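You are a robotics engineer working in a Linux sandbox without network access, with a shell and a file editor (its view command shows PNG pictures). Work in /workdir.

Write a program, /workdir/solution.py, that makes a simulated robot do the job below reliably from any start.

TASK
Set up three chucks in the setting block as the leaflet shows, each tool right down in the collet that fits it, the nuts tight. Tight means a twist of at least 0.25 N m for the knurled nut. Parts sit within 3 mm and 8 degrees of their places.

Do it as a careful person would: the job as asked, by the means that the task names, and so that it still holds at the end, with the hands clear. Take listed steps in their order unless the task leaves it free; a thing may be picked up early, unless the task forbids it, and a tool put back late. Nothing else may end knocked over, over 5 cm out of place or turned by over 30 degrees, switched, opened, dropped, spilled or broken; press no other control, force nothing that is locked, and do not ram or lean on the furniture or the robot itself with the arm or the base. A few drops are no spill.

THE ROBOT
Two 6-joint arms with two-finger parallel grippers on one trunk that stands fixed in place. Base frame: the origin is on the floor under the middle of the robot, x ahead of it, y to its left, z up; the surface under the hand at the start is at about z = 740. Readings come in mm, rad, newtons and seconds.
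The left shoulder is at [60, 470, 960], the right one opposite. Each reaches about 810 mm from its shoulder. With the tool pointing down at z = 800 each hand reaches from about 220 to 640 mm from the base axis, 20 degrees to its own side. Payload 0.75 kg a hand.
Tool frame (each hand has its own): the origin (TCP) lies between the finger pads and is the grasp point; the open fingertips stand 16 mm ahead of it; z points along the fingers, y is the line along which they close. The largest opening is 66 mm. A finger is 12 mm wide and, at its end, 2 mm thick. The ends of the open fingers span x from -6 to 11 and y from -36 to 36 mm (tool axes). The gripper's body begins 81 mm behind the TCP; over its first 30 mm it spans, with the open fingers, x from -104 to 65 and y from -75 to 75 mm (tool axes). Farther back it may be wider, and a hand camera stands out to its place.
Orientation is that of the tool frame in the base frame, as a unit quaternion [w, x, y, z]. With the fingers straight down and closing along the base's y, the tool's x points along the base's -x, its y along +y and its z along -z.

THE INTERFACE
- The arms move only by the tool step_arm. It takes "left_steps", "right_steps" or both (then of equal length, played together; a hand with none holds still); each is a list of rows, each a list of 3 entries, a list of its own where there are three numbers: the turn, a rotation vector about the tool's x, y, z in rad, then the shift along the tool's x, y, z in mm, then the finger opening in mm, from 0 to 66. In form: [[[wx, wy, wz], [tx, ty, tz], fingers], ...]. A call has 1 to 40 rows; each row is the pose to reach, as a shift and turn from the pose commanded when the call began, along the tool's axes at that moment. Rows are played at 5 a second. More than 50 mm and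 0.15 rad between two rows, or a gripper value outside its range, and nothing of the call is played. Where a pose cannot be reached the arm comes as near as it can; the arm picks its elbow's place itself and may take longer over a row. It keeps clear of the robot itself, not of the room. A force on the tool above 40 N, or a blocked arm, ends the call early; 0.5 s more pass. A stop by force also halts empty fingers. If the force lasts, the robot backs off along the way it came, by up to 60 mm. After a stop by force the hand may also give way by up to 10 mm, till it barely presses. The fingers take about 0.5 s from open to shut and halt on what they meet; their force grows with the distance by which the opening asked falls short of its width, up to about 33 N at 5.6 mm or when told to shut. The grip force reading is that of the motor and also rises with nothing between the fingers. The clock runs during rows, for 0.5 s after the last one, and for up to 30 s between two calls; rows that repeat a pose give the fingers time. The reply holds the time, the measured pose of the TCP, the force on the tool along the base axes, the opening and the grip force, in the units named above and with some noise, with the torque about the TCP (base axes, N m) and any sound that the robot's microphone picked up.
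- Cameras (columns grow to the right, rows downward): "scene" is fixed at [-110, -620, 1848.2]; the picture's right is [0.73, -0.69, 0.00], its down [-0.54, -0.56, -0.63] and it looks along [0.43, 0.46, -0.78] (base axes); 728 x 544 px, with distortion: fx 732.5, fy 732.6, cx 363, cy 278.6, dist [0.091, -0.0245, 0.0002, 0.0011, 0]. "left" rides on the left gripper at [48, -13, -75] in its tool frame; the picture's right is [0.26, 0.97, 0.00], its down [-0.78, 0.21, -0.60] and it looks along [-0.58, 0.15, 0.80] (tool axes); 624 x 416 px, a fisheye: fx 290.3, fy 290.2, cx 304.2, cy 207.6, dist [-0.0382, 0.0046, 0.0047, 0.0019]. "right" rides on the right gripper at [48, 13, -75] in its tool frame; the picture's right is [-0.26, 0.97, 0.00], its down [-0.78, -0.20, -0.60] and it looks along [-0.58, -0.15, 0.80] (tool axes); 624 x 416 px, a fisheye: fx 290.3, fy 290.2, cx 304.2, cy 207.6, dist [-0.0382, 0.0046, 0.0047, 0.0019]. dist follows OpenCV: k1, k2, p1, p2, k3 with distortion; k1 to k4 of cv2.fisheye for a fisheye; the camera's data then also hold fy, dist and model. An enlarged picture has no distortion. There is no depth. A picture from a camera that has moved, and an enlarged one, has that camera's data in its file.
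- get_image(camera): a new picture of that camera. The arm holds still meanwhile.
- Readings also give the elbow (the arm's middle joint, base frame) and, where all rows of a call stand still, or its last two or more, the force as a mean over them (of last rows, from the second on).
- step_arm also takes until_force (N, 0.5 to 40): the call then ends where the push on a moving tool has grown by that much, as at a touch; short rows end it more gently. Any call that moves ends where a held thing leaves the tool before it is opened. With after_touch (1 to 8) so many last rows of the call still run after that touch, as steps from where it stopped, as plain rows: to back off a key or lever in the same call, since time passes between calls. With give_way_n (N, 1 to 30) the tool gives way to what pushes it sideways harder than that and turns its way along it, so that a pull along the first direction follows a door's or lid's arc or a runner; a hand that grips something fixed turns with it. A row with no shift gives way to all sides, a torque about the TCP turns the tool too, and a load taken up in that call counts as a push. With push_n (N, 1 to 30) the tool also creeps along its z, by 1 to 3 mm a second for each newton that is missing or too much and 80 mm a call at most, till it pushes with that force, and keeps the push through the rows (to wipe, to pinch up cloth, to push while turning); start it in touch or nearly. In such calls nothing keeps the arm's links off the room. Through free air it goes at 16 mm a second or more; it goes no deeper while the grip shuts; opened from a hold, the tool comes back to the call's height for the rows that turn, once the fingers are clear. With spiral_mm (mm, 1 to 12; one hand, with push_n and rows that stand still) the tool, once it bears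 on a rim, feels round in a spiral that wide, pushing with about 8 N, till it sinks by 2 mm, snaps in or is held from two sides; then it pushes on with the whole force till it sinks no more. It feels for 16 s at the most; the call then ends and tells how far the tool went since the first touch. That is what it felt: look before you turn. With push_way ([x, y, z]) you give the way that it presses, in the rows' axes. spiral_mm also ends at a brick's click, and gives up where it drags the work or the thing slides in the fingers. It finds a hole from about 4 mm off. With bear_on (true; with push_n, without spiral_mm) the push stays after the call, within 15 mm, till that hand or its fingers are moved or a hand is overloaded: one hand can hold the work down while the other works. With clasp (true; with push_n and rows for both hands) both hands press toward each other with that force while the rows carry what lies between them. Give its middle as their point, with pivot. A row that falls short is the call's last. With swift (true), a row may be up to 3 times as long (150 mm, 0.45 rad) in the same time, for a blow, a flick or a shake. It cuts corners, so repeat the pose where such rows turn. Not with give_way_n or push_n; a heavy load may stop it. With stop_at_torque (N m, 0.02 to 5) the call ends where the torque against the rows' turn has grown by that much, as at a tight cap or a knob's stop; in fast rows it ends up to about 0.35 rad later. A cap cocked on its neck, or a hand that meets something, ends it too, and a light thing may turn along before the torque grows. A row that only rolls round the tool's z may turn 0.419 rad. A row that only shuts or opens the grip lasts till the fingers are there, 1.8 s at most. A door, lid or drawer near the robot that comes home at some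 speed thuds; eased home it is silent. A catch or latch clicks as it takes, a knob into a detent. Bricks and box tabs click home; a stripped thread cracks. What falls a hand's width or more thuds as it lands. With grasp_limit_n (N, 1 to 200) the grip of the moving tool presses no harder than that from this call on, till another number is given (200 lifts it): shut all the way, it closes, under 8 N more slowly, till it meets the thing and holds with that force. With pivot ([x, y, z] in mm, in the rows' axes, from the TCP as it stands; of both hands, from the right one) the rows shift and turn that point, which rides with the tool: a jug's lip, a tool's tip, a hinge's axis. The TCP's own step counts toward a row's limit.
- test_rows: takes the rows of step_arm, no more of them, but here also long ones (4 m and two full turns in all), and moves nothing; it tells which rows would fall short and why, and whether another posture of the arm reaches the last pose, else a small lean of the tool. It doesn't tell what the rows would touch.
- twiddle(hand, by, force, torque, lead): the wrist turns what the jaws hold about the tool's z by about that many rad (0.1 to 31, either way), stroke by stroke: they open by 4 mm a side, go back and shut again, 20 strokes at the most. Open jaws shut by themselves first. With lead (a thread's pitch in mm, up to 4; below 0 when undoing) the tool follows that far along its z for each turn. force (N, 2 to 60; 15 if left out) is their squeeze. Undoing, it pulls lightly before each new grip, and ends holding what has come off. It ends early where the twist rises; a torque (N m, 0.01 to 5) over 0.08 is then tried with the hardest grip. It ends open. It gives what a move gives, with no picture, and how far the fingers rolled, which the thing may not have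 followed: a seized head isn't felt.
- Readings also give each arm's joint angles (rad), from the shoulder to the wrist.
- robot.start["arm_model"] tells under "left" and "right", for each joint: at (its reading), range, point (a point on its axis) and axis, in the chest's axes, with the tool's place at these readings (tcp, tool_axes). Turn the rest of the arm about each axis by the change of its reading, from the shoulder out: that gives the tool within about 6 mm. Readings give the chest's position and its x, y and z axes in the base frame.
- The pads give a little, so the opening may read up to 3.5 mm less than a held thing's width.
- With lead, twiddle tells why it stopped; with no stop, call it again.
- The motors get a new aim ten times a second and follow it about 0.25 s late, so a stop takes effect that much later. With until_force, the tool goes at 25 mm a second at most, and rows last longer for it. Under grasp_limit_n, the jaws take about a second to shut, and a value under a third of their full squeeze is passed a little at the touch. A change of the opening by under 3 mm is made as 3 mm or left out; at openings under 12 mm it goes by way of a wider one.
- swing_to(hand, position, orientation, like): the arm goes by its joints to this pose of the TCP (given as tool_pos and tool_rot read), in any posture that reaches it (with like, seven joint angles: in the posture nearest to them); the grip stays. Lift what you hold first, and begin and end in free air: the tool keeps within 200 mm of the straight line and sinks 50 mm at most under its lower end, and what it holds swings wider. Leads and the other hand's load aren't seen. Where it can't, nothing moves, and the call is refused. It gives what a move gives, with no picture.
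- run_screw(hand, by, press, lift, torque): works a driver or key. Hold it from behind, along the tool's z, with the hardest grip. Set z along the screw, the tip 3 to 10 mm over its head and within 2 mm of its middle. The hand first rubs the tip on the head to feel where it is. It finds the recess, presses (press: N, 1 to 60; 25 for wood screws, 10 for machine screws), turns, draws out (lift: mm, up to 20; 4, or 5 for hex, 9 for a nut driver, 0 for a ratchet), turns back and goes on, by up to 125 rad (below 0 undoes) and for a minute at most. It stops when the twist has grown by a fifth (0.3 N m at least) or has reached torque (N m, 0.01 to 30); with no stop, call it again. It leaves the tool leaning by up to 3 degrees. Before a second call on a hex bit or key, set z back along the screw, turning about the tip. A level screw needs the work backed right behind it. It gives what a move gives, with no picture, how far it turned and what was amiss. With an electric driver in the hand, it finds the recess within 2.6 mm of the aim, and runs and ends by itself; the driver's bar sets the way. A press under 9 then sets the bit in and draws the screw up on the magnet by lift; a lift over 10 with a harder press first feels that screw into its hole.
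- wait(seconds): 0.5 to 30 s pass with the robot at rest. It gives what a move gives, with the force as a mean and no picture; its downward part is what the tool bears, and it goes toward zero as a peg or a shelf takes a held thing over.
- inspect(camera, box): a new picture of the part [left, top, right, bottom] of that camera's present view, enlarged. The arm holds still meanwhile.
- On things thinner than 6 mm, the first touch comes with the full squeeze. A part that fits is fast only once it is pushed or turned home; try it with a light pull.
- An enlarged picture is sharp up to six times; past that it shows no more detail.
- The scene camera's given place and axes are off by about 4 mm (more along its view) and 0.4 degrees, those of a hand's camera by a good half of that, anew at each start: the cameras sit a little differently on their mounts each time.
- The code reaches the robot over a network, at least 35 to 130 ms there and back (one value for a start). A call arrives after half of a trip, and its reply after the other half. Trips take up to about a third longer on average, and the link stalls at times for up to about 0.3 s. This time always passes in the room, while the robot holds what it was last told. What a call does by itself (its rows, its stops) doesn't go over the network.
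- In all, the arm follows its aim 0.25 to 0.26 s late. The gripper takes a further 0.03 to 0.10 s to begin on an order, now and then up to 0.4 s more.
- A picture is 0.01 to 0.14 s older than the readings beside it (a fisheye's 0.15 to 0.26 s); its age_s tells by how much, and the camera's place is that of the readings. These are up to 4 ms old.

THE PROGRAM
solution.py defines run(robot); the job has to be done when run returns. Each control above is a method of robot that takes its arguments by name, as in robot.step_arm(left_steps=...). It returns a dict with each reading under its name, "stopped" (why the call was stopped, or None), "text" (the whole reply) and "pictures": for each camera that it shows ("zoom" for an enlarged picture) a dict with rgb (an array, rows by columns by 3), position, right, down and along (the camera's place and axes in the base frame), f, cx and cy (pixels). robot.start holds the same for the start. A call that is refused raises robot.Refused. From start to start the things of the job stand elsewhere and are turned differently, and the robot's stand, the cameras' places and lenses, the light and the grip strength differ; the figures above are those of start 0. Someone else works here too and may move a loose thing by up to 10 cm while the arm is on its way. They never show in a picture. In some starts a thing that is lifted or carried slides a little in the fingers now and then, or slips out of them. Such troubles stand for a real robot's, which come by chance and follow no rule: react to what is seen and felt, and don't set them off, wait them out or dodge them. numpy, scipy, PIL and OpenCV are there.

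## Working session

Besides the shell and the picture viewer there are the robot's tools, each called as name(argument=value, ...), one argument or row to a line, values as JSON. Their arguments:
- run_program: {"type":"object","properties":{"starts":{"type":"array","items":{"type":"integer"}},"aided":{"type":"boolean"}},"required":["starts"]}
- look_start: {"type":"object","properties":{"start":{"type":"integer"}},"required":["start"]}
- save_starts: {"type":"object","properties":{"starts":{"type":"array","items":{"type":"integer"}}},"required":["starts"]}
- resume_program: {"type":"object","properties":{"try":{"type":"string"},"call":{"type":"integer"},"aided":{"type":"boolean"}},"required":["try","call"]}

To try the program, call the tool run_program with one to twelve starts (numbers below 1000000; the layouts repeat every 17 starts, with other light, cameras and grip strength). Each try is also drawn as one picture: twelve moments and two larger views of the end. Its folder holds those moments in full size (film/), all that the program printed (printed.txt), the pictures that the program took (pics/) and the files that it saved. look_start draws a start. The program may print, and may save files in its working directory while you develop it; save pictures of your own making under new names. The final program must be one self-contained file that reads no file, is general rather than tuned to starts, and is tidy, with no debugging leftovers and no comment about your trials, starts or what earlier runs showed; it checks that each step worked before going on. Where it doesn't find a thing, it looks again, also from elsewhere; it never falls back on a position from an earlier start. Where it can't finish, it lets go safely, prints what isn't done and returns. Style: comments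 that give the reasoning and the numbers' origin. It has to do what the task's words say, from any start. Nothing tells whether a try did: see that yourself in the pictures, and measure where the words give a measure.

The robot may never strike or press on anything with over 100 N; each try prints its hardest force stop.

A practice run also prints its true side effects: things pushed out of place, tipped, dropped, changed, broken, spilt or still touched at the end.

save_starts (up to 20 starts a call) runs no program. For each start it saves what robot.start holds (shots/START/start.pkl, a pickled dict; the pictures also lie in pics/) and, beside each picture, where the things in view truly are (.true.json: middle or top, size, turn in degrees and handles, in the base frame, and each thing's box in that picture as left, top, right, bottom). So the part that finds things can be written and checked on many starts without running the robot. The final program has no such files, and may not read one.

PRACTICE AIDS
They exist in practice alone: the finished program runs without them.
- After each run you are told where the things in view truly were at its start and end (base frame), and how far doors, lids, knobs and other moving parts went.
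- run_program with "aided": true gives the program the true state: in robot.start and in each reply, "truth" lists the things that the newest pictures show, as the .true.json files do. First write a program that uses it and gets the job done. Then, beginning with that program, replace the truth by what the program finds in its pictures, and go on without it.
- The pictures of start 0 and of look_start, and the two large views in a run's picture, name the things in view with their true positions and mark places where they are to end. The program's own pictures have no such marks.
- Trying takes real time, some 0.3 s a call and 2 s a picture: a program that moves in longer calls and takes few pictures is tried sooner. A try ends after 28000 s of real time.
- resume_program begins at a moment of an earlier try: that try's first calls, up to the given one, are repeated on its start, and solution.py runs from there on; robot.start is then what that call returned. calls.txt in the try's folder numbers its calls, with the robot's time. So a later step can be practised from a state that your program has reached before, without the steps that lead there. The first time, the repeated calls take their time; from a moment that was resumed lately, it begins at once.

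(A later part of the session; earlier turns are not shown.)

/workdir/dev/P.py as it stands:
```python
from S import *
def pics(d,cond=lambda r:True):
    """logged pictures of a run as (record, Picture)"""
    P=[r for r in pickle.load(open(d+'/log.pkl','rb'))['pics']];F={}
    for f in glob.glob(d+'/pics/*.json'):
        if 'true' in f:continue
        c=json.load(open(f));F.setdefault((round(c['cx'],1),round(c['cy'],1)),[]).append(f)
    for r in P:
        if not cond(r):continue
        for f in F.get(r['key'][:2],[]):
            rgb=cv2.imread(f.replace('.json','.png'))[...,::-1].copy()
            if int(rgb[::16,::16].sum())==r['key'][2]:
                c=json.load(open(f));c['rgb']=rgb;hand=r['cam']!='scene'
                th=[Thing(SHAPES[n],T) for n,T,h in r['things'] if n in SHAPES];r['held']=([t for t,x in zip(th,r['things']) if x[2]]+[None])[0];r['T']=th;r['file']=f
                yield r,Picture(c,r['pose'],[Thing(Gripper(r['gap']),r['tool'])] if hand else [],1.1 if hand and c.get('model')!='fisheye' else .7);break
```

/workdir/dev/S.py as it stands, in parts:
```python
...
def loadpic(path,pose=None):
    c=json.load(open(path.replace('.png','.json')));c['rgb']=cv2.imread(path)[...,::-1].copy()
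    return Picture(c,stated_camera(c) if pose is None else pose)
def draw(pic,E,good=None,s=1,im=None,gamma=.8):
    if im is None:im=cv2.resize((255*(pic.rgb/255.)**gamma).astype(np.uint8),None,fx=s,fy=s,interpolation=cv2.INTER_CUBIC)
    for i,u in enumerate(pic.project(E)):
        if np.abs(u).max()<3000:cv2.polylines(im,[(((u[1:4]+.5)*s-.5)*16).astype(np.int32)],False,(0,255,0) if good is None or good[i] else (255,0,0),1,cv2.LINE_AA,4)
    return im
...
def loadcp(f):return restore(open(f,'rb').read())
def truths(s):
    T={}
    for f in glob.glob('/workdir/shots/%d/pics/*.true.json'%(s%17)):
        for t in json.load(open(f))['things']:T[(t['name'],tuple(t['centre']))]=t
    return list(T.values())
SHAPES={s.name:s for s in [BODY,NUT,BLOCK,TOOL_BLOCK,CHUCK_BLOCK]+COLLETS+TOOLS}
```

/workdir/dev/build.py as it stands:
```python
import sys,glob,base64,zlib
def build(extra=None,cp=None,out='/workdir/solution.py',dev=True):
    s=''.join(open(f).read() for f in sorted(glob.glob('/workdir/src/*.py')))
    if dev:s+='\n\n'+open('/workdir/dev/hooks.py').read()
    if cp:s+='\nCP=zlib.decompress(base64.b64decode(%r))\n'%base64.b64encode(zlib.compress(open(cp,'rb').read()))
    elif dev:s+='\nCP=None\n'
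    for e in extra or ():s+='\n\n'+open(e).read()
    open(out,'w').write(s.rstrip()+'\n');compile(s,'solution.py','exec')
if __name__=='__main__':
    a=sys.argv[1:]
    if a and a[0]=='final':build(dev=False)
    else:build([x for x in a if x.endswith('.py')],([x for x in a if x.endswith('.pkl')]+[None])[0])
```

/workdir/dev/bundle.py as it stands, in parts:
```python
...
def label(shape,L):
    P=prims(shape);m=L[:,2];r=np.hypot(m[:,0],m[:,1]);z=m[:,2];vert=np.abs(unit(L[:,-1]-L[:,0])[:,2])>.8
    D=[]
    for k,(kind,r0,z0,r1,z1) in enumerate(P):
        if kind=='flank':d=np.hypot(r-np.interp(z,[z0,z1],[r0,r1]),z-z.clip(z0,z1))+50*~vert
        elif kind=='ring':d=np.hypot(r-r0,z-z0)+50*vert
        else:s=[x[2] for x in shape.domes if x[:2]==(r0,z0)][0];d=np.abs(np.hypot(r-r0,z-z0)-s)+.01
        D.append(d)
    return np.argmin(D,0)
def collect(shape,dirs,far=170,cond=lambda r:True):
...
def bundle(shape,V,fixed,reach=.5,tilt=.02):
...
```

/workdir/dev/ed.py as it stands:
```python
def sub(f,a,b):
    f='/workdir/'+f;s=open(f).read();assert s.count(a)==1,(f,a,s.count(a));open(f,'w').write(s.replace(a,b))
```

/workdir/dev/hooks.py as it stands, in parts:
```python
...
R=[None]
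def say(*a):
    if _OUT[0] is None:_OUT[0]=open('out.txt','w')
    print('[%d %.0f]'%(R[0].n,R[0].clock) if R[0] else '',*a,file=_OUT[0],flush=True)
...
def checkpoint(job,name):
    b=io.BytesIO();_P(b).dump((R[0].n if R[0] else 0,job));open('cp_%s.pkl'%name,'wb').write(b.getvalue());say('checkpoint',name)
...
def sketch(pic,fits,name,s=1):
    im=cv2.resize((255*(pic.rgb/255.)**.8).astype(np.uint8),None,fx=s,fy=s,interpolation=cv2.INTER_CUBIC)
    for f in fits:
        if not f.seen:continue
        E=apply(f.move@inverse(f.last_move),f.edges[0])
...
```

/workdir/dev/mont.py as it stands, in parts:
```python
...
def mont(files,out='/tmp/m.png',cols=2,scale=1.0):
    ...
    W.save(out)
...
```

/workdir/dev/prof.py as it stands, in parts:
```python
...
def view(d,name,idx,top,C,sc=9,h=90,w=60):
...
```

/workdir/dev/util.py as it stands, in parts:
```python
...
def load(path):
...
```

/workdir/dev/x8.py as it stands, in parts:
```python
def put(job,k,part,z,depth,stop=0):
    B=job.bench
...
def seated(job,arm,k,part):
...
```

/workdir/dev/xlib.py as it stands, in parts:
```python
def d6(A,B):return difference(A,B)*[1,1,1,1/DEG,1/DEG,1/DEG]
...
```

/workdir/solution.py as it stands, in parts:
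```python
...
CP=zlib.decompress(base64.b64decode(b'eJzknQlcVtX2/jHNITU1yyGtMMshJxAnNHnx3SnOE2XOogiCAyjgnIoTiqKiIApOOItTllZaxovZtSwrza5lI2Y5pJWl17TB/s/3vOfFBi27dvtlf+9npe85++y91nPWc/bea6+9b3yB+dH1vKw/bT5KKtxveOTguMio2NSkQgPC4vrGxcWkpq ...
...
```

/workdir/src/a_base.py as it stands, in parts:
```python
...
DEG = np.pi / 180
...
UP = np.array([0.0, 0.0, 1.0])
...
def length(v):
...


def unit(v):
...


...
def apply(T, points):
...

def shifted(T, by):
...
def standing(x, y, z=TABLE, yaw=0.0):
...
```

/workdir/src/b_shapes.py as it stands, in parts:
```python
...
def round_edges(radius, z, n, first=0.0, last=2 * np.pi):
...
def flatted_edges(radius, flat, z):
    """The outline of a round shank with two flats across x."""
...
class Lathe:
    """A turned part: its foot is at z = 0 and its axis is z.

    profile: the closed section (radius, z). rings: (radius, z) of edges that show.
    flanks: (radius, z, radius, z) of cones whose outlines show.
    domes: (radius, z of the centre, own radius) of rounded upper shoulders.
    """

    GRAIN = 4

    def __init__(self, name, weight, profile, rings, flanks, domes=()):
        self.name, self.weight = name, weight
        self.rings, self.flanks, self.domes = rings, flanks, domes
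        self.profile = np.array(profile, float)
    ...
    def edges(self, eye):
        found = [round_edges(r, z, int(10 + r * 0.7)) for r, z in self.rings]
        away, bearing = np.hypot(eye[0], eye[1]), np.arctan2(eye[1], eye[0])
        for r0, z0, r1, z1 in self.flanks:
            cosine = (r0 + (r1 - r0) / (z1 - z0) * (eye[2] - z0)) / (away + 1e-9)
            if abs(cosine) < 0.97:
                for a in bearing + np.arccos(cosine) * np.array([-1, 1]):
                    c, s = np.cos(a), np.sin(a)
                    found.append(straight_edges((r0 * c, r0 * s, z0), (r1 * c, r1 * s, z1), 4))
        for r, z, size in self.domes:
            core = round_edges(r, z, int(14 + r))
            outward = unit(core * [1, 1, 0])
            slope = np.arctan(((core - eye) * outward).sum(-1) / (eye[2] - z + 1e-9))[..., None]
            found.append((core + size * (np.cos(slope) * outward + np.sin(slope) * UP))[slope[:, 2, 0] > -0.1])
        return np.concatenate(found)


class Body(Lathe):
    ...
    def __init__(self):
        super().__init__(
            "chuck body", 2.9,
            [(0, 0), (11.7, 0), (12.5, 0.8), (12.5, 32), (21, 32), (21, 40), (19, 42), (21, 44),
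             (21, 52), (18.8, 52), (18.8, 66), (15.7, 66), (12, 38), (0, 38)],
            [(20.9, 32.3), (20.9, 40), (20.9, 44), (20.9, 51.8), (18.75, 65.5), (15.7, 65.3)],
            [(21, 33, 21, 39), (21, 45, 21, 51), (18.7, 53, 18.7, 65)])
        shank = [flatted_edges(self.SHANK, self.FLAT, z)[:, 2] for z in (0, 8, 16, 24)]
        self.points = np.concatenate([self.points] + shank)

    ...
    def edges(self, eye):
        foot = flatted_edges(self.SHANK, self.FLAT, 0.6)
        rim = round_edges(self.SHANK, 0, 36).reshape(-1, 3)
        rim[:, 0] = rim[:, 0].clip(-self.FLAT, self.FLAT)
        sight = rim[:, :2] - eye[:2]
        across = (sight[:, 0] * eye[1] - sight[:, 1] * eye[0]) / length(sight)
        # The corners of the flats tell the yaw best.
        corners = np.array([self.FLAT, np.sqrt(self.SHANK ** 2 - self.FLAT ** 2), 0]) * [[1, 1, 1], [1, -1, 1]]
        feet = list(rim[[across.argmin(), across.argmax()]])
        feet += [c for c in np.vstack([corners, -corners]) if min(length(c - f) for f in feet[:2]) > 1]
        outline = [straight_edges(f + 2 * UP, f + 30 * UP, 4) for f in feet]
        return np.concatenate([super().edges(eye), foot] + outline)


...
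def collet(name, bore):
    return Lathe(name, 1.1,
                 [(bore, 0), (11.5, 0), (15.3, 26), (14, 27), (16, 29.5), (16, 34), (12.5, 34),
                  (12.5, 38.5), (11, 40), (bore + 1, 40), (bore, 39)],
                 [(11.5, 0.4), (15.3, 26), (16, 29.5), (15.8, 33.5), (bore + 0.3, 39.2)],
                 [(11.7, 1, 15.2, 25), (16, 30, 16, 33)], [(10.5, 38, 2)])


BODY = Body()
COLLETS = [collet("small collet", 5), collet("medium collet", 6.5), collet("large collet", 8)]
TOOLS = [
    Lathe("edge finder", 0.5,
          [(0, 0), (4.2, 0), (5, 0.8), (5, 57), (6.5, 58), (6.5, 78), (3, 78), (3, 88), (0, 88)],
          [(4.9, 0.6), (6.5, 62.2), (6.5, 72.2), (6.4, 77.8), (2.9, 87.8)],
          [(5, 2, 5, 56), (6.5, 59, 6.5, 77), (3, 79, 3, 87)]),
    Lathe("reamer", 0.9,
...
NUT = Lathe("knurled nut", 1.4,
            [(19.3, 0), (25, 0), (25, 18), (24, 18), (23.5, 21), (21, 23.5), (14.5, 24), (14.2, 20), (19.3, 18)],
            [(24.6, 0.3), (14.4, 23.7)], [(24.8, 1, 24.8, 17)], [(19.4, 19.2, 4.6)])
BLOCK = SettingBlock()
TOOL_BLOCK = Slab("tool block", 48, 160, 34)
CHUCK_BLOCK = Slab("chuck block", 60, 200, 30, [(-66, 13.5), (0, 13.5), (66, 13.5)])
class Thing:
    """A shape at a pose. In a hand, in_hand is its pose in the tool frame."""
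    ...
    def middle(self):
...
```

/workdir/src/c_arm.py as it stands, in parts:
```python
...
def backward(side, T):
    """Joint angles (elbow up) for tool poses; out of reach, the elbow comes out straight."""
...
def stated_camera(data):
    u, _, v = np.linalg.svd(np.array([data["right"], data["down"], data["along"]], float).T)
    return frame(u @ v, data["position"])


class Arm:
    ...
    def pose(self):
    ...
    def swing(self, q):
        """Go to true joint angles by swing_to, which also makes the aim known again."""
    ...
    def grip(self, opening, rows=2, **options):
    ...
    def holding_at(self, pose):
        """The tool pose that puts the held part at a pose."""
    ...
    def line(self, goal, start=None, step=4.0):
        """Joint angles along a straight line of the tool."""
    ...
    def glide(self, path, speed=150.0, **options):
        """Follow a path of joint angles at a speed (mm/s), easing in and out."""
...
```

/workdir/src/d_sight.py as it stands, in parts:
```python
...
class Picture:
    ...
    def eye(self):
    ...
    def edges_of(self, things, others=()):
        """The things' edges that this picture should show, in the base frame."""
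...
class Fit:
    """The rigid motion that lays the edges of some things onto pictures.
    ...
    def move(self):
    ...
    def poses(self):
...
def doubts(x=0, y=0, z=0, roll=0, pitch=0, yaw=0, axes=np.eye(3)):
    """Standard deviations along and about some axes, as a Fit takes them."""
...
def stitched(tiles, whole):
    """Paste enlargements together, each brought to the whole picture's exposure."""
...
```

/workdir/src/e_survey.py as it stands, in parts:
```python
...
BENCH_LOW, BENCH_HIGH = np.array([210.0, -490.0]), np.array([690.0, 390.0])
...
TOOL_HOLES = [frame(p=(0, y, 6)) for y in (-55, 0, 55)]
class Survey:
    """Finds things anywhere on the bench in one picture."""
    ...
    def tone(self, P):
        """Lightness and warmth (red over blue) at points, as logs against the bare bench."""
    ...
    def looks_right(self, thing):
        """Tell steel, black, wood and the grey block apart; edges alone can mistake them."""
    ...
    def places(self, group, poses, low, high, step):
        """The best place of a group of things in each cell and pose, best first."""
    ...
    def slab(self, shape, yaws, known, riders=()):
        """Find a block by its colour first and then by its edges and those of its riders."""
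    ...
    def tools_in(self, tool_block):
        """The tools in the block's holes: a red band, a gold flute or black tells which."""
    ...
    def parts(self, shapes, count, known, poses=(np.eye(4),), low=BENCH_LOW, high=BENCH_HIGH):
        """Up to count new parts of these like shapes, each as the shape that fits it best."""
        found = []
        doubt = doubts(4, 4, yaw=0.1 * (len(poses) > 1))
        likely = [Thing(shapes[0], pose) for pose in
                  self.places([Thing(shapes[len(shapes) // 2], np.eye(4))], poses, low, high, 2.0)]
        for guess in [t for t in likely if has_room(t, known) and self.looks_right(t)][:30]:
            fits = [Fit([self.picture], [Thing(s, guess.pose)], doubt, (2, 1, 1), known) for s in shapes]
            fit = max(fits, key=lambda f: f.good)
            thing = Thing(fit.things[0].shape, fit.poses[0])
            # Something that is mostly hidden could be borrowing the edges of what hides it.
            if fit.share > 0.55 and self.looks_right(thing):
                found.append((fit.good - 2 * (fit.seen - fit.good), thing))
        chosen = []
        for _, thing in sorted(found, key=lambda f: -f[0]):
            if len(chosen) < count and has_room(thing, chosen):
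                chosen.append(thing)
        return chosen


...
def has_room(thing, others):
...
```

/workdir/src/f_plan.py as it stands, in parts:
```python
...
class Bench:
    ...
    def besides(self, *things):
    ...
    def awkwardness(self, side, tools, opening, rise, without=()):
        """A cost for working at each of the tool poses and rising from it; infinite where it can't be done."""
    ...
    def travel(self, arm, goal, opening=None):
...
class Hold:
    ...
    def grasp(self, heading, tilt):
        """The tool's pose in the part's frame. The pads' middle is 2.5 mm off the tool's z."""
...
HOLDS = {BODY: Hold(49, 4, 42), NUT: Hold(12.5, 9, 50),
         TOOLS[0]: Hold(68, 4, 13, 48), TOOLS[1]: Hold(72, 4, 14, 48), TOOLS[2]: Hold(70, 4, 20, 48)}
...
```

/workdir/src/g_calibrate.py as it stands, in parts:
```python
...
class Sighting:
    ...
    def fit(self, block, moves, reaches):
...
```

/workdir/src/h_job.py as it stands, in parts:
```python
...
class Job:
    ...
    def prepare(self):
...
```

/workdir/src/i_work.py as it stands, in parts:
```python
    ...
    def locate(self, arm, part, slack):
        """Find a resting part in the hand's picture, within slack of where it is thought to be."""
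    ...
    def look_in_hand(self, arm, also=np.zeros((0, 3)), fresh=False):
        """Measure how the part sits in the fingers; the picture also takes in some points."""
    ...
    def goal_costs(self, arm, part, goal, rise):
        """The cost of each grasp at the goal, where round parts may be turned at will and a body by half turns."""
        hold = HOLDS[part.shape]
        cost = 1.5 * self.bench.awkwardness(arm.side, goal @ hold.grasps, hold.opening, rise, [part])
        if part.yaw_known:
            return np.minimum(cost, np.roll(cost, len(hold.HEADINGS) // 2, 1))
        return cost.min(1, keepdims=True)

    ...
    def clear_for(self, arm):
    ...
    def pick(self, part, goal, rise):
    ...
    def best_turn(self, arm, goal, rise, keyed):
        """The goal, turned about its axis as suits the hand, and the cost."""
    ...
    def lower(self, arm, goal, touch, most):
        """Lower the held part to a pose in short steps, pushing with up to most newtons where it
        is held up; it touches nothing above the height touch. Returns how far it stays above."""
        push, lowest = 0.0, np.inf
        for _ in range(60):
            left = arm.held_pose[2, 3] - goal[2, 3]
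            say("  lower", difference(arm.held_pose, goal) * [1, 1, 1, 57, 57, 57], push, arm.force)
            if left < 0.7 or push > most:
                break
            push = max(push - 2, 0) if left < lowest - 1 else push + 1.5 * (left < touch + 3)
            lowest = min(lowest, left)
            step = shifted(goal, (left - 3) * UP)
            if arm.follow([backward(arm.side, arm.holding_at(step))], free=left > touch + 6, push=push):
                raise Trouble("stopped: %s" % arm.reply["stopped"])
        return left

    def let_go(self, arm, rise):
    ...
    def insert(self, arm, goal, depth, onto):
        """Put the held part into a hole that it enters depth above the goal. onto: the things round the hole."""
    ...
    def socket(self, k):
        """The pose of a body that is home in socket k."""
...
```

```bash
cd /workdir
python3 - <<'E'
import sys;sys.path.insert(0,'dev')
from ed import sub
sub('src/i_work.py','''            if left < 0.7 or push > most:
                break
            push = max(push - 2, 0) if left < lowest - 1 else push + 1.5 * (left < touch + 3)
''','''            push = min(max(push - 2, 0), 2) if left < lowest - 1 else push + 1.5 * (left < touch + 3)
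            if left < 0.7 or push > most:
                break
''')
E
cat > dev/x11.py <<'E'
def tr(job,names):
    T=R[0].truth
    if not T:return
    T=T['things'] if isinstance(T,dict) else T
    return [(t['name'][:7],t['centre'],t['yaw'],t.get('tilt')) for t in T if any(n in t['name'] for n in names) and abs(t['centre'][0]-job.block.pose[0,3])<20 and t['centre'][2]>775]
def sweep(job,nut):
    hold=HOLDS[NUT];best=(0,)
    for arm in job.arms:
        c=job.bench.awkwardness(arm.side,standing(*nut[:3,3])@hold.grasps,59,0)
        for t in range(len(c)):
            ok=np.tile(c[t]<4.5,2);run=0
            for h,o in enumerate(ok):
                run=run+1 if o else 0
                sc=min(run,19)-.05*abs(hold.TILTS[t]/DEG-25)
                if run and sc>best[0]:best=(sc,arm,hold.TILTS[t],h*5*DEG,(h-min(run,19)+1)*5*DEG)
    return best[1:]
def setup(job):
    B=job.bench;job.stacks=[[],[],[]]
    bodies=sorted([t for t in B.things if t.shape is BODY],key=lambda t:-t.pose[1,3])
    for k in range(3):put(job,k,bodies[k],0,31)
    for k in range(3):put(job,k,[t for t in B.things if t.shape is COLLETS[k]][0],40,20,6)
    for k in range(3):put(job,k,[t for t in B.things if t.shape is TOOLS[k]][0],40,40)
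def place_nut(job,k):
    B=job.bench;nut=[t for t in B.things if t.shape is NUT and t.pose[2,3]<760][0]
    goal=shifted(job.socket(k),56*UP)
    arm=job.pick(nut,goal,92);c,goal=job.best_turn(arm,goal,92,False);say('turn cost',c)
    top=job.stacks[k][2].pose[2,3]+job.stacks[k][2].shape.height-goal[2,3]
    B.travel(arm,backward(arm.side,arm.holding_at(shifted(goal,(top+12)*UP))));seen=goal
    onto=[job.block]+job.stacks[k]
    for h in(top+8,32):
        arm.glide(arm.line(arm.holding_at(shifted(seen,h*UP))),speed=25)
        pic=job.look_in_hand(arm,apply(goal,round_edges(24,0,4)[:,0]))
        f=Fit([pic],onto,doubts(2,2,.5,.002,.002,.004),(2,1,.5,.4),B.besides(*onto),pivot=goal[:3,3]);seen=f.move@goal
        say('target',f.doubt@f.u*[1,1,1,57,57,57],f.good,f.seen,d6(arm.held_pose,seen));sketch(pic,[f],'hover')
    left=job.lower(arm,seen,14,4)
    job.look_in_hand(arm,apply(goal,round_edges(24,0,4)[:,0]));say('left',left,tr(job,['nut']))
    job.let_go(arm,20);f=seated(job,arm,k,nut);nut.pose=standing(*goal[:2,3],f.poses[0][2,3]);say(tr(job,['nut']))
    job.stacks[k].append(nut);checkpoint(job,'nut%d'%k)
def screw(job,k,n):
    nut=job.stacks[k][3];arm,tilt,h0,h1=sweep(job,nut.pose);say('sweep',arm.side,tilt/DEG,h0/DEG,h1/DEG);hold=HOLDS[NUT]
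    at=lambda h:standing(*nut.pose[:3,3])@hold.grasp(h,tilt)
    job.clear_for(arm);job.bench.travel(arm,backward(arm.side,shifted(at(h0),30*UP)),59);arm.glide(arm.line(at(h0)),speed=50)
    H=np.linspace(h0,h1,30)
    for i in range(n):
        z=nut.pose[2,3];job.locate(arm,nut,2);say('stroke',i,'nut',nut.pose[:3,3],'hand',d6(arm.pose,at(h0)),tr(job,['nut']))
        arm.grip(0);T0=arm.torque.copy();say(' gap',arm.gap,arm.force,arm.torque)
        st=arm.glide(backward(arm.side,at(H)),speed=100,free=False,stop_at_torque=.6)
        say(' end',st,d6(arm.pose,at(h1)),arm.force,arm.torque,arm.reply.get('sound'))
        if st:
            say(arm.reply['text'][:400]);arm.swing(arm.joints);arm.grip(59);job.locate(arm,nut,2);say(nut.pose[:3,3],tr(job,['nut']));break
        arm.grip(59);arm.glide(backward(arm.side,at(H[::-1])),speed=150)
    arm.glide(arm.line(shifted(arm.pose,40*UP)),speed=60)
def main(job):
    if not CP:
        job.prepare();del job.sightings,job.scene_fit;checkpoint(job,'prep');setup(job)
    place_nut(job,0);screw(job,0,12)
E
python3 dev/build.py dev/xlib.py dev/x8.py dev/x11.py
```

```text
(no output)
```

run_program(
  starts=[21,19],
  aided=true,
)

```text
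start 21: the program ran to its end; ended at 354 s after 217 calls; force stops 0; side effects: none; picture: runs/024_start21/film.png
truly, at the start (base frame, mm): chuck body middle [499.0, 304.0, 773.0], turned -114.0 degrees; small collet middle [339.0, 172.0, 760.0], turned -15.0 degrees; edge finder middle [453.0, -229.0, 790.0], turned -60.0 degrees; chuck body middle [386.0, 87.0, 773.0], turned 53.0 degrees; medium collet middle [425.0, 249.0, 760.0], turned -2.0 degrees; reamer middle [405.0, -256.0, 794.0], turned -60.0 degrees; chuck body middle [388.0, -18.0, 773.0], turned 83.0 degrees; large collet middle [282.0, 78.0, 760.0], turned 83.0 degrees; test bar middle [501.0, -201.0, 788.0], turned -60.0 degrees; knurled nut middle [278.0, -15.0, 752.0], turned -94.0 degrees; knurled nut middle [375.0, -112.0, 752.0], turned -66.0 degrees; knurled nut middle [302.0, -230.0, 752.0], turned -94.0 degrees; tool block middle [453.0, -229.0, 757.0], turned -60.0 degrees; locking pin middle [350.0, 366.0, 764.0], turned -90.0 degrees; pin rest middle [350.0, 355.0, 752.0], turned -90.0 degrees; chuck block middle [475.0, 182.0, 755.0], turned -90.0 degrees
truly, at the end (base frame, mm): chuck body middle [490.0, 65.0, 783.0], turned 89.0 degrees; small collet middle [490.0, 65.0, 810.0], turned -134.0 degrees; edge finder middle [453.0, -229.0, 790.0], turned -60.0 degrees; chuck body middle [490.0, -10.0, 783.0], turned 90.0 degrees; medium collet middle [425.0, 249.0, 760.0], turned -2.0 degrees; reamer middle [405.0, -256.0, 794.0], turned -60.0 degrees; chuck body middle [490.0, -85.0, 783.0], turned 91.0 degrees; large collet middle [282.0, 78.0, 760.0], turned 83.0 degrees; test bar middle [501.0, -201.0, 788.0], turned -60.0 degrees; knurled nut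 middle [278.0, -15.0, 752.0], turned -94.0 degrees; knurled nut middle [375.0, -112.0, 752.0], turned -66.0 degrees; knurled nut middle [302.0, -230.0, 752.0], turned -94.0 degrees; chuck block middle [475.0, 182.0, 755.0], turned -90.0 degrees; locking pin middle [350.0, 366.0, 764.0], turned -90.0 degrees; pin rest middle [350.0, 355.0, 752.0], turned -90.0 degrees; letter h type middle [363.0, 481.0, 767.0], turned -90.0 degrees

start 19: the program ran to its end; ended at 327 s after 200 calls; force stops 0; side effects: chuck on the floor; picture: runs/024_start19/film.png
truly, at the start (base frame, mm): chuck body middle [602.0, 44.0, 773.0], turned 144.0 degrees; small collet middle [458.0, 105.0, 760.0], turned 34.0 degrees; edge finder middle [543.0, -200.0, 790.0], turned -70.0 degrees; chuck body middle [597.0, 272.0, 773.0], turned -84.0 degrees; medium collet middle [330.0, 215.0, 760.0], turned 8.0 degrees; reamer middle [492.0, -220.0, 794.0], turned -70.0 degrees; chuck body middle [481.0, 266.0, 773.0], turned 107.0 degrees; large collet middle [436.0, 5.0, 760.0], turned -156.0 degrees; test bar middle [595.0, -181.0, 788.0], turned -70.0 degrees; knurled nut middle [325.0, 24.0, 752.0], turned -61.0 degrees; knurled nut middle [385.0, -61.0, 752.0], turned -94.0 degrees; knurled nut middle [373.0, -149.0, 752.0], turned 47.0 degrees; locking pin middle [400.0, 366.0, 764.0], turned -90.0 degrees; pin rest middle [400.0, 355.0, 752.0], turned -90.0 degrees; chuck block middle [525.0, 182.0, 755.0], turned -90.0 degrees; tool block middle [543.0, -200.0, 757.0], turned -70.0 degrees
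truly, at the end (base frame, mm): chuck body middle [459.0, -226.0, 33.0], turned 180.0 degrees; small collet middle [458.0, 105.0, 760.0], turned 34.0 degrees; edge finder middle [543.0, -200.0, 790.0], turned -70.0 degrees; chuck body middle [540.0, 66.0, 783.0], turned -92.0 degrees; medium collet middle [330.0, 215.0, 760.0], turned 8.0 degrees; reamer middle [492.0, -220.0, 794.0], turned -70.0 degrees; chuck body middle [540.0, -10.0, 783.0], turned 90.0 degrees; large collet middle [436.0, 5.0, 760.0], turned -156.0 degrees; test bar middle [595.0, -181.0, 788.0], turned -70.0 degrees; knurled nut middle [325.0, 24.0, 752.0], turned -61.0 degrees; knurled nut middle [385.0, -61.0, 752.0], turned -94.0 degrees; knurled nut middle [373.0, -149.0, 752.0], turned 47.0 degrees; chuck block middle [525.0, 182.0, 755.0], turned -90.0 degrees; tool block middle [543.0, -200.0, 757.0], turned -70.0 degrees; locking pin middle [400.0, 366.0, 764.0], turned -90.0 degrees; pin rest middle [400.0, 355.0, 752.0], turned -90.0 degrees
```

```bash
cd /workdir; for s in 21 19; do grep -v '  lower\|seen\|yaw\|in hand\|checkp' runs/024_start$s/out.txt | cut -c1-190; done
```

```text
[52 124] pick chuck body [500.47 309.76 740.  ] left cost 0.4 tilt 20
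[54 145] pick chuck body [497.72 310.63 738.23] left cost 0.4 tilt 20
[62 157] gap 41.2
[64 158] turn cost 0.19589863405259283
[68 169] target [-0.72  0.58 -0.09 -0.    0.    0.03] 25 39
[94 195] SEATED chuck body [ 0.04  0.24 -1.23 -0.54  0.27  0.  ] 75 104
[94 195] pick chuck body [387.54  90.02 740.  ] left cost 0.5 tilt 35
[98 202] pick chuck body [387.63  91.68 739.01] left cost 0.5 tilt 35
[105 215] gap 41.7
[107 217] turn cost 0.43192015928804234
[111 222] target [ 0.75 -0.38  0.19 -0.02  0.    0.01] 33 45
[124 235] target [ 0.67 -0.19  0.13 -0.02  0.    0.02] 36 48
[137 248] target [ 0.64  0.67  0.14 -0.   -0.    0.02] 28 40
[150 261] SEATED chuck body [ 0.11  0.75 -0.12 -0.26  0.03 -0.  ] 92 104
[150 261] pick chuck body [389.46 -15.95 740.  ] right cost 0.4 tilt 20
[154 274] pick chuck body [390.29 -13.85 738.67] right cost 0.4 tilt 20
[159 281] gap 41.6
[161 283] turn cost 0.3878165553933582
[165 287] target [-0.27 -0.12 -0.11  0.    0.   -0.01] 21 30
[184 306] SEATED chuck body [ 0.61 -0.04 -0.42  0.3  -0.4  -0.  ] 93 101
[184 306] pick small collet [340.78 175.68 739.98] left cost 0.2 tilt 25
[193 321] gap 31.4
[195 323] turn cost 0.16366086230956323
[199 331] target [ 0.63  0.08 -0.01  0.   -0.   -0.01] 33 79
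[215 347] SEATED small collet [ 0.03  0.04 -2.04 -0.36  0.31 -0.  ] 34 59
[215 347] pick medium collet [513.39 350.16 739.95] left cost 0.3 tilt 30
[217 354] Traceback (most recent call last):
  File "solution.py", line 1561, in run
    try:main(job)
        ~~~~^^^^^
  File "solution.py", line 1653, in main
                                                                         ~~~~~^^^^^
  File "solution.py", line 1619, in setup
    for k in range(3):put(job,k,[t for t in B.things if t.shape is COLLETS[k]][0],40,20,6)
                      ~~~^^^^^^^^^^^^^^^^^^^^^^^^^^^^^^^^^^^^^^^^^^^^^^^^^^^^^^^^^^^^^^^^^
  File "solution.py", line 1584, in put
    arm=job.pick(part,goal,depth+20)
  File "solution.py", line 1388, in pick
    raise Trouble("lost sight of the " + part.shape.name)
<run_path>.Trouble: lost sight of the medium collet

[217 354] real 349.1803297996521
[51 118] pick chuck body [597.87 265.84 740.  ] left cost 0.5 tilt 30
[53 139] pick chuck body [600.01 269.5  738.61] left cost 0.5 tilt 30
[58 146] gap 41.4
[60 148] turn cost 0.3011632181461252
[64 153] target [ 0.25  0.8  -0.01 -0.01  0.    0.02] 35 46
[80 169] SEATED chuck body [-0.04  0.19 -1.47 -0.32  0.52 -0.  ] 75 104
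[80 169] pick chuck body [481.68 259.95 740.  ] left cost 1.5 tilt 35
[87 182] pick chuck body [483.71 264.39 738.62] left cost 2.3 tilt 50
[96 200] gap 41.2
[98 202] turn cost 1.0136847400776863
[103 210] target [ 0.01  1.08  0.18 -0.02 -0.    0.06] 31 37
[120 227] SEATED chuck body [ 0.09  0.62 -0.57 -0.2  -0.12 -0.  ] 78 89
[120 227] pick chuck body [601.61  38.76 740.  ] left cost 11.6 tilt 35
[127 237] gap 41.5
[130 239] turn cost inf
[130 239] relay 0.2558379154927737 [310.  10. 740.] 59.99999999999999
[197 317] pick chuck body [311.14   7.24 740.  ] right cost 0.4 tilt 25
[200 327] Traceback (most recent call last):
  File "solution.py", line 1561, in run
    try:main(job)
        ~~~~^^^^^
  File "solution.py", line 1653, in main
                                                                         ~~~~~^^^^^
  File "solution.py", line 1618, in setup
    for k in range(3):put(job,k,bodies[k],0,31)
                      ~~~^^^^^^^^^^^^^^^^^^^^^^
  File "solution.py", line 1584, in put
    arm=job.pick(part,goal,depth+20)
  File "solution.py", line 1388, in pick
    raise Trouble("lost sight of the " + part.shape.name)
<run_path>.Trouble: lost sight of the chuck body

[200 327] real 346.1760005950928
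```

```bash
cd /workdir; grep '  lower' runs/024_start19/out.txt | sed -n '30,45p' | cut -c1-120; ls runs/013_start17 runs/013_start17/pics | head -40; cat dev/mos.py; cat runs/013_start17/calls.txt
```

```text
[135 252]   lower [ 4.99 -4.37 27.95 -0.87 -1.24 -0.41] 0.0 [-2.9  5.8 16. ]
[136 253]   lower [ 2.64 -2.59 27.36 -0.49 -0.38 -0.19] 0 [-0.6 -0.5  6.7]
[137 254]   lower [ 1.07 -1.58 27.24 -0.16 -0.31 -0.07] 0.0 [0.3 0.8 4.3]
[138 255]   lower [ 1.   -1.57 27.15 -0.03 -0.36 -0.34] 0.0 [-0.3  0.3  5.5]
[139 256]   lower [ 1.04 -1.73 27.14 -0.23 -0.28  0.01] 0.0 [-0.7  2.   5.8]
[140 257]   lower [ 1.09 -1.88 27.23 -0.39 -0.23  0.22] 0.0 [-0.9  1.   6. ]
[141 258]   lower [ 1.14 -2.01 27.16 -0.38 -0.3   0.1 ] 0.0 [-0.8  2.2  7.7]
[142 259]   lower [ 0.78 -1.77 27.14 -0.17 -0.31 -0.1 ] 0.0 [-0.4  1.9  4.4]
[143 260]   lower [ 0.77 -1.77 27.14 -0.17 -0.3  -0.09] 0.0 [-0.9  1.7  4.8]
[144 262]   lower [ 0.81 -1.7  27.13 -0.13 -0.33 -0.1 ] 0.0 [0.2 0.3 5.7]
[145 262]   lower [ 1.01 -2.06 27.06 -0.26 -0.2  -0.33] 0.0 [-1.3  1.3  9.9]
[146 264]   lower [ 1.01 -1.95 27.06 -0.35 -0.18 -0.12] 0.0 [-0.5 -0.6  9.3]
[147 265]   lower [ 0.86 -2.   27.02 -0.42 -0.1  -0.07] 0.0 [-0.5  0.8  8.5]
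[148 266]   lower [ 0.96 -2.   27.03 -0.42 -0.11 -0.06] 0.0 [-0.5 -0.2  9.1]
[149 267]   lower [ 0.96 -2.   27.03 -0.42 -0.11 -0.06] 0.0 [-1.   0.5  9. ]
[150 268]   lower [ 0.93 -2.07 27.04 -0.46 -0.09 -0.07] 0.0 [-0.6 -0.2  8.2]
runs/013_start17:
calls.txt
film
film.png
mosaic.pkl
mosaic.png
pics
printed.txt
solution.py

runs/013_start17/pics:
000_left.json
000_left.png
000_right.json
000_right.png
000_scene.json
000_scene.png
003_scene.json
003_scene.png
004_zoom.json
004_zoom.png
005_zoom.json
005_zoom.png
006_zoom.json
006_zoom.png
007_zoom.json
007_zoom.png
008_zoom.json
008_zoom.png
009_zoom.json
009_zoom.png
010_zoom.json
010_zoom.png
011_zoom.json
011_zoom.png
012_zoom.json
012_zoom.png
from S import *
def getmos(d):
    fs=sorted(glob.glob(d+'/pics/*zoom.png'));w=loadpic(d+'/pics/000_scene.png')
    return stitched([loadpic(f) for f in fs],w)
def truths(s):
    T={}
    for f in glob.glob('/workdir/shots/%d/pics/*.true.json'%(s%17)):
        for t in json.load(open(f))['things']:T[(t['name'],tuple(t['centre']))]=t
    return list(T.values())
1 1.6 s swing_to
2 3.1 s swing_to
3 3.2 s get_image
4 3.3 s inspect
5 3.4 s inspect
6 3.4 s inspect
7 3.5 s inspect
8 3.6 s inspect
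9 3.7 s inspect
10 3.8 s inspect
11 3.9 s inspect
12 4.0 s inspect
```

```bash
cd /workdir; cat > dev/tsur.py <<'E'
# offline survey test over saved mosaics
from P import *
def mosaic_of(d):
    fs=sorted(glob.glob(d+'/pics/*zoom.json'));w=loadpic(d+'/pics/000_scene.png');J=[json.load(open(f)) for f in fs]
    T=[(f,j) for f,j in zip(fs,J) if length(np.array(j['position'])-w.eye)<1]
    groups=[]
    for f,j in T:
        n=int(f.split('/')[-1][:3])
        if groups and abs(groups[-1][-1][1]/j['f']-1)<.04 and n==groups[-1][-1][2]+1:groups[-1].append((f,j['f'],n))
        else:groups.append([(f,j['f'],n)])
    g=[g for g in groups if g[0][1]<3.9*w.focal[0]];g=max(g,key=len)
    return stitched([loadpic(f.replace('.json','.png')) for f,_,_ in g],w),w
def check(known,s):
    T=[t for t in truths(s) if t['name'] in SHAPES];msg=''
    for t in T:
        kind=lambda n:n.split()[-1] if 'collet' in n else n
        d=min([length(k.middle[:2]-t['centre'][:2]) for k in known if k and kind(k.shape.name)==kind(t['name'])]+[999])
        if d>22:msg+=' MISS %s %s'%(t['name'],t['centre'][:2])
    return msg
E
cat > /tmp/t7.py <<'E'
import sys;sys.path.insert(0,'dev')
from tsur import *
m,w=mosaic_of('runs/024_start21');job=loadcp('runs/024_start21/cp_prep.pkl');m.pose=job.scene.view.pose
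S=Survey(m);known=[t for t in job.bench.things if t.shape not in COLLETS]
likely=[Thing(COLLETS[0],p) for p in S.places([Thing(COLLETS[1],np.eye(4))],(np.eye(4),),BENCH_LOW,BENCH_HIGH,2.)]
for i,t in enumerate(likely):
    if length(t.pose[:2,3]-[425,251])<30 or length(t.pose[:2,3]-[513,350])<20 or i<6:
        f=Fit([m],[Thing(COLLETS[1],t.pose)],doubts(4,4),(2,1,1),known)
        print(i,t.pose[:2,3],has_room(t,known),S.looks_right(t),np.median(S.tone(apply(t.pose,t.shape.points*[.85,.85,1])),1),f.good,f.seen)
E
python3 /tmp/t7.py
```

```text
0 [425. 253.] True True [-0.48  0.04] 57 86
1 [ 303. -237.] False True [-0.54 -0.22] 25 72
2 [341. 177.] True True [-0.37 -0.09] 59 86
3 [283.  81.] True True [-0.35 -0.09] 56 87
4 [393. 121.] True True [-0.32 -0.21] 3 3
5 [ 373. -123.] False False [-0.96 -0.08] 26 76
9 [511. 347.] True True [-0.41 -0.19] 4 4
10 [513. 351.] True True [-0.41 -0.2 ] 7 15
89 [433. 271.] True True [-0.24 -0.09] 25 87
```

```bash
cd /workdir; cat > /tmp/t4.py <<'E'
import sys;sys.path.insert(0,'dev')
from bundle import *
D=['runs/021_start21','runs/024_start21','runs/024_start19']
V=collect(BODY,D,150,lambda r:r['n']%2==0);print(len(V));bundle(BODY,V,[12,14,3],.5)
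V=collect(COLLETS[0],D);print(len(V));bundle(COLLETS[0],V,[12,7],.7)
mont([draw(p,p.edges_of([t],o)) for p,t,o,r in V[:3]]+[p.rgb for p,t,o,r in V[:3]],cols=3,scale=.9)
E
python3 /tmp/t4.py
```

```text
34
0 ('ring', 20.9, 32.3, 20.9, 32.3) dr 0.11(0.03) dz -0.16(0.06) n 349 ok 0.89
1 ('ring', 20.9, 40, 20.9, 40) dr 0.11(0.03) dz -0.00(0.00) n 354 ok 0.73
2 ('ring', 20.9, 44, 20.9, 44) dr 0.07(0.03) dz 0.01(0.07) n 346 ok 0.71
3 ('ring', 20.9, 51.8, 20.9, 51.8) dr 0.13(0.03) dz -0.17(0.05) n 432 ok 0.76
4 ('ring', 18.75, 65.5, 18.75, 65.5) dr 0.03(0.02) dz -0.12(0.05) n 656 ok 0.89
5 ('ring', 15.7, 65.3, 15.7, 65.3) dr 0.03(0.02) dz -0.16(0.06) n 573 ok 0.66
6 ('flank', 21, 33, 21, 39) dr -0.00(0.00) dz 0.00(1.00) n 123 ok 0.89
7 ('flank', 21, 45, 21, 51) dr 0.00(0.00) dz 0.00(1.00) n 118 ok 0.83
8 ('flank', 18.7, 53, 18.7, 65) dr 0.08(0.02) dz 0.00(1.00) n 201 ok 0.84
9 ('ring', 12, 0.6, 12, 0.6) dr 0.01(0.05) dz 0.57(0.15) n 298 ok 0.63
10 ('flank', 12, 2, 12, 30) dr 0.04(0.03) dz 0.00(1.00) n 276 ok 0.65
pose changes [ 0.08 -0.09 -0.05] 34
11
0 ('ring', 11.5, 0.4, 11.5, 0.4) dr 0.02(0.08) dz 0.01(0.22) n 63 ok 0.97
1 ('ring', 15.3, 26, 15.3, 26) dr 0.11(0.09) dz 0.06(0.12) n 95 ok 0.48
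2 ('ring', 16, 29.5, 16, 29.5) dr 0.11(0.08) dz -0.24(0.08) n 102 ok 0.68
3 ('ring', 15.8, 33.5, 15.8, 33.5) dr 0.18(0.07) dz 0.00(0.00) n 147 ok 0.70
4 ('ring', 5.3, 39.2, 5.3, 39.2) dr 0.19(0.04) dz -0.27(0.08) n 129 ok 0.33
5 ('flank', 11.7, 1, 15.2, 25) dr -0.04(0.07) dz 0.00(1.00) n 112 ok 0.87
6 ('flank', 16, 30, 16, 33) dr -0.00(0.00) dz 0.00(1.00) n 14 ok 0.71
7 ('dome', 10.5, 38, 10.5, 38) dr 0.12(0.07) dz -0.20(0.10) n 132 ok 0.53
pose changes [ 0.06 -0.02 -0.05] 11
```

View /tmp/m.png

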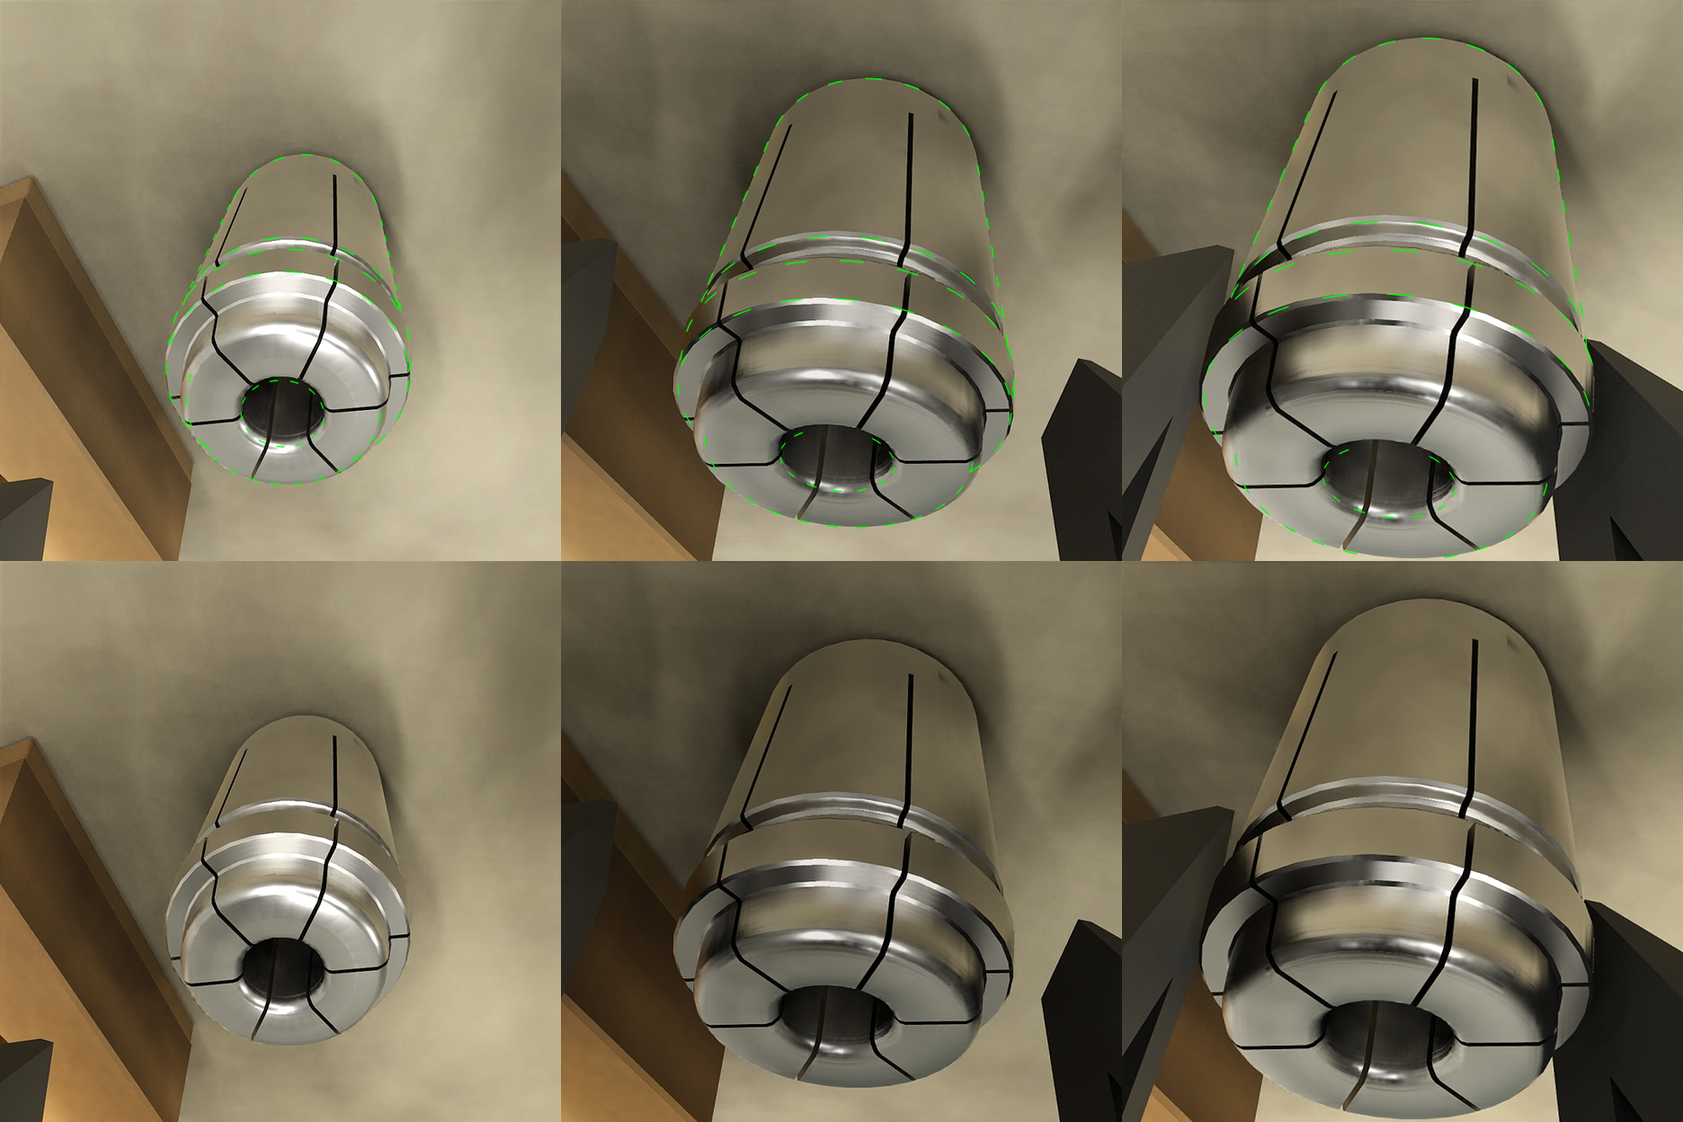

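```bash
cd /workdir; python3 - <<'E'
import sys;sys.path.insert(0,'dev')
from ed import sub
f='src/b_shapes.py'
sub(f,'''[(20.9, 32.3), (20.9, 40), (20.9, 44), (20.9, 51.8), (18.75, 65.5), (15.7, 65.3)],
            [(21, 33, 21, 39), (21, 45, 21, 51), (18.7, 53, 18.7, 65)])''','''[(21, 32.1), (21, 40), (21, 44), (21, 51.6), (18.8, 65.4), (15.7, 65.2)],
            [(21, 33, 21, 39), (21, 45, 21, 51), (18.8, 53, 18.8, 65)])''')
sub(f,'foot = flatted_edges(self.SHANK, self.FLAT, 0.6)','foot = flatted_edges(self.SHANK, self.FLAT, 1.1)')
sub(f,'''[(11.5, 0.4), (15.3, 26), (16, 29.5), (15.8, 33.5), (bore + 0.3, 39.2)],
                 [(11.7, 1, 15.2, 25), (16, 30, 16, 33)], [(10.5, 38, 2)])''','''[(11.5, 0.4), (15.4, 25.7), (16, 29.3), (16, 33.5)],
                 [(11.7, 1, 15.2, 25), (16, 30, 16, 33)], [(10.6, 37.8, 2), (bore + 1, 39, -1)])''')
sub(f,'''    domes: (radius, z of the centre, own radius) of rounded upper shoulders.''','''    domes: (radius, z of the centre, own radius) of rounded upper shoulders; with an
    own radius below 0, of a bore's rounded mouth.''')
sub(f,'''            outward = unit(core * [1, 1, 0])
            slope = np.arctan(((core - eye) * outward).sum(-1) / (eye[2] - z + 1e-9))[..., None]
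            found.append((core + size * (np.cos(slope) * outward + np.sin(slope) * UP))[slope[:, 2, 0] > -0.1])''','''            outward = unit(core * [1, 1, 0]) * np.sign(size)
            slope = np.arctan(((core - eye) * outward).sum(-1) / (eye[2] - z + 1e-9))[..., None]
            # Where a mouth faces the eye, its edge is where the dark of the bore begins.
            slope = np.maximum(slope, 0) if size < 0 else slope
            found.append((core + abs(size) * (np.cos(slope) * outward + np.sin(slope) * UP))[slope[:, 2, 0] > -0.1])''')
sub('src/e_survey.py','''            if fit.share > 0.55 and self.looks_right(thing):
                found.append((fit.good - 2 * (fit.seen - fit.good), thing))''','''            if fit.share > 0.55 and fit.good >= 25 and self.looks_right(thing):
                found.append((fit.good * fit.share, thing))''')
sub('dev/bundle.py',"d=np.abs(np.hypot(r-r0,z-z0)-s)+.01","d=np.abs(np.hypot(r-r0,z-z0)-abs(s))+.01")
E
cat > /tmp/t8.py <<'E'
import sys;sys.path.insert(0,'dev')
from tsur import *
D=sorted(glob.glob('runs/013*')+glob.glob('runs/014*')+glob.glob('runs/020*')+glob.glob('runs/024*'))[int(sys.argv[1])::2]
for d in D:
    t0=time.time();s=int(d.split('start')[1]);m,w=mosaic_of(d);S=Survey(m)
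    known=[Survey(loadpic(d+'/pics/003_scene.png')).slab(BLOCK,np.arange(-12,13,2)*DEG,[])];yaws=np.arange(0,180,3)*DEG
    tb=S.slab(TOOL_BLOCK,yaws,known,[Thing(TOOLS[1],h) for h in TOOL_HOLES]);known+=[tb]+S.tools_in(tb);known+=[S.slab(CHUCK_BLOCK,yaws,known)]
    o=''
    for sh in([NUT],[BODY],COLLETS):
        P=S.parts(sh,5,known);F=[Fit([m],[t],doubts(1,1),(1,),known) for t in P];o+=' | '+' '.join('%d/%d'%(f.good,f.seen) for f in F);known+=P[:3]
    print(d,o,check(known,s),'%.0fs'%(time.time()-t0),flush=True)
E
export OMP_NUM_THREADS=1; (python3 /tmp/t8.py 0 > /tmp/o0 2>&1 & python3 /tmp/t8.py 1 > /tmp/o1 2>&1; wait); cat /tmp/o0 /tmp/o1 | sort
```

```text
    P=S.parts(sh,5,known);F=[Fit([m],[t],doubts(1,1),(1,),known) for t in P];o+=' | '+' '.join('%d/%d'%(f.good,f.seen) for f in F);known+=P[:3]
  File "/tmp/t8.py", line 10, in <module>
  File "src", line 1016, in <genexpr>
  File "src", line 1016, in has_room
  File "src", line 981, in parts
AttributeError: 'NoneType' object has no attribute 'distance'
Traceback (most recent call last):
runs/013_start17  | 44/45 40/41 39/45 31/47 28/48 | 89/115 82/113 81/119 | 76/95 65/76 52/75 61/97 55/97  15s
runs/013_start18  | 46/47 44/47 39/47 | 112/131 102/129 99/128 | 76/94 78/94 67/96  18s
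runs/013_start19  | 44/48 41/48 41/48 | 103/131 95/130 97/131 | 80/92 71/92 73/95  13s
runs/013_start20  | 43/48 41/47 41/48 | 102/128 95/128 89/129 | 78/96 76/93 68/92  19s
runs/013_start21  | 46/47 45/46 43/45 | 106/132 101/128 94/127 | 78/98 72/93 71/93  12s
runs/013_start22  | 46/48 37/47 35/47 | 105/136 91/130 81/106 | 69/92 70/93 65/97  18s
runs/013_start23  | 45/47 40/47 39/46 | 110/137 96/126 | 79/95 74/93 75/94  MISS chuck body [631.0, 70.0] 14s
runs/013_start24  | 48/48 48/48 48/48 | 106/133 99/129 97/125 | 83/94 83/97 72/95  17s
runs/013_start25  | 43/46 40/47 34/43 | 110/133 102/128 99/134 | 77/95 67/94 57/97  16s
runs/013_start26  | 45/48 44/47 42/48 | 108/133 91/102 97/127 | 72/94 71/92 69/95  19s
runs/013_start27  | 43/48 41/47 39/48 | 113/135 96/129 93/130 | 84/93 80/96 59/69 56/95  23s
runs/013_start28  | 46/46 46/47 46/47 | 99/117 100/132 94/124 | 77/99 72/97 57/97  14s
runs/014_start17  | 43/45 42/45 40/41 28/47 31/48 | 90/115 85/113 86/119 | 74/95 63/76 56/76 56/96 59/100  14s
runs/014_start19  | 43/48 42/48 41/48 | 99/131 97/130 91/131 | 79/95 78/92 75/92  12s
runs/014_start26  | 45/47 45/48 42/48 | 103/133 100/127 88/102 | 72/94 66/92 64/95  17s
runs/020_start21  | 45/47 43/45 42/46 | 102/128 102/132 97/127 | 78/98 70/93 68/93  14s
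runs/024_start21  | 46/47 44/45 43/46 | 105/132 100/127 101/128 | 70/93 71/98 68/93  10s
```

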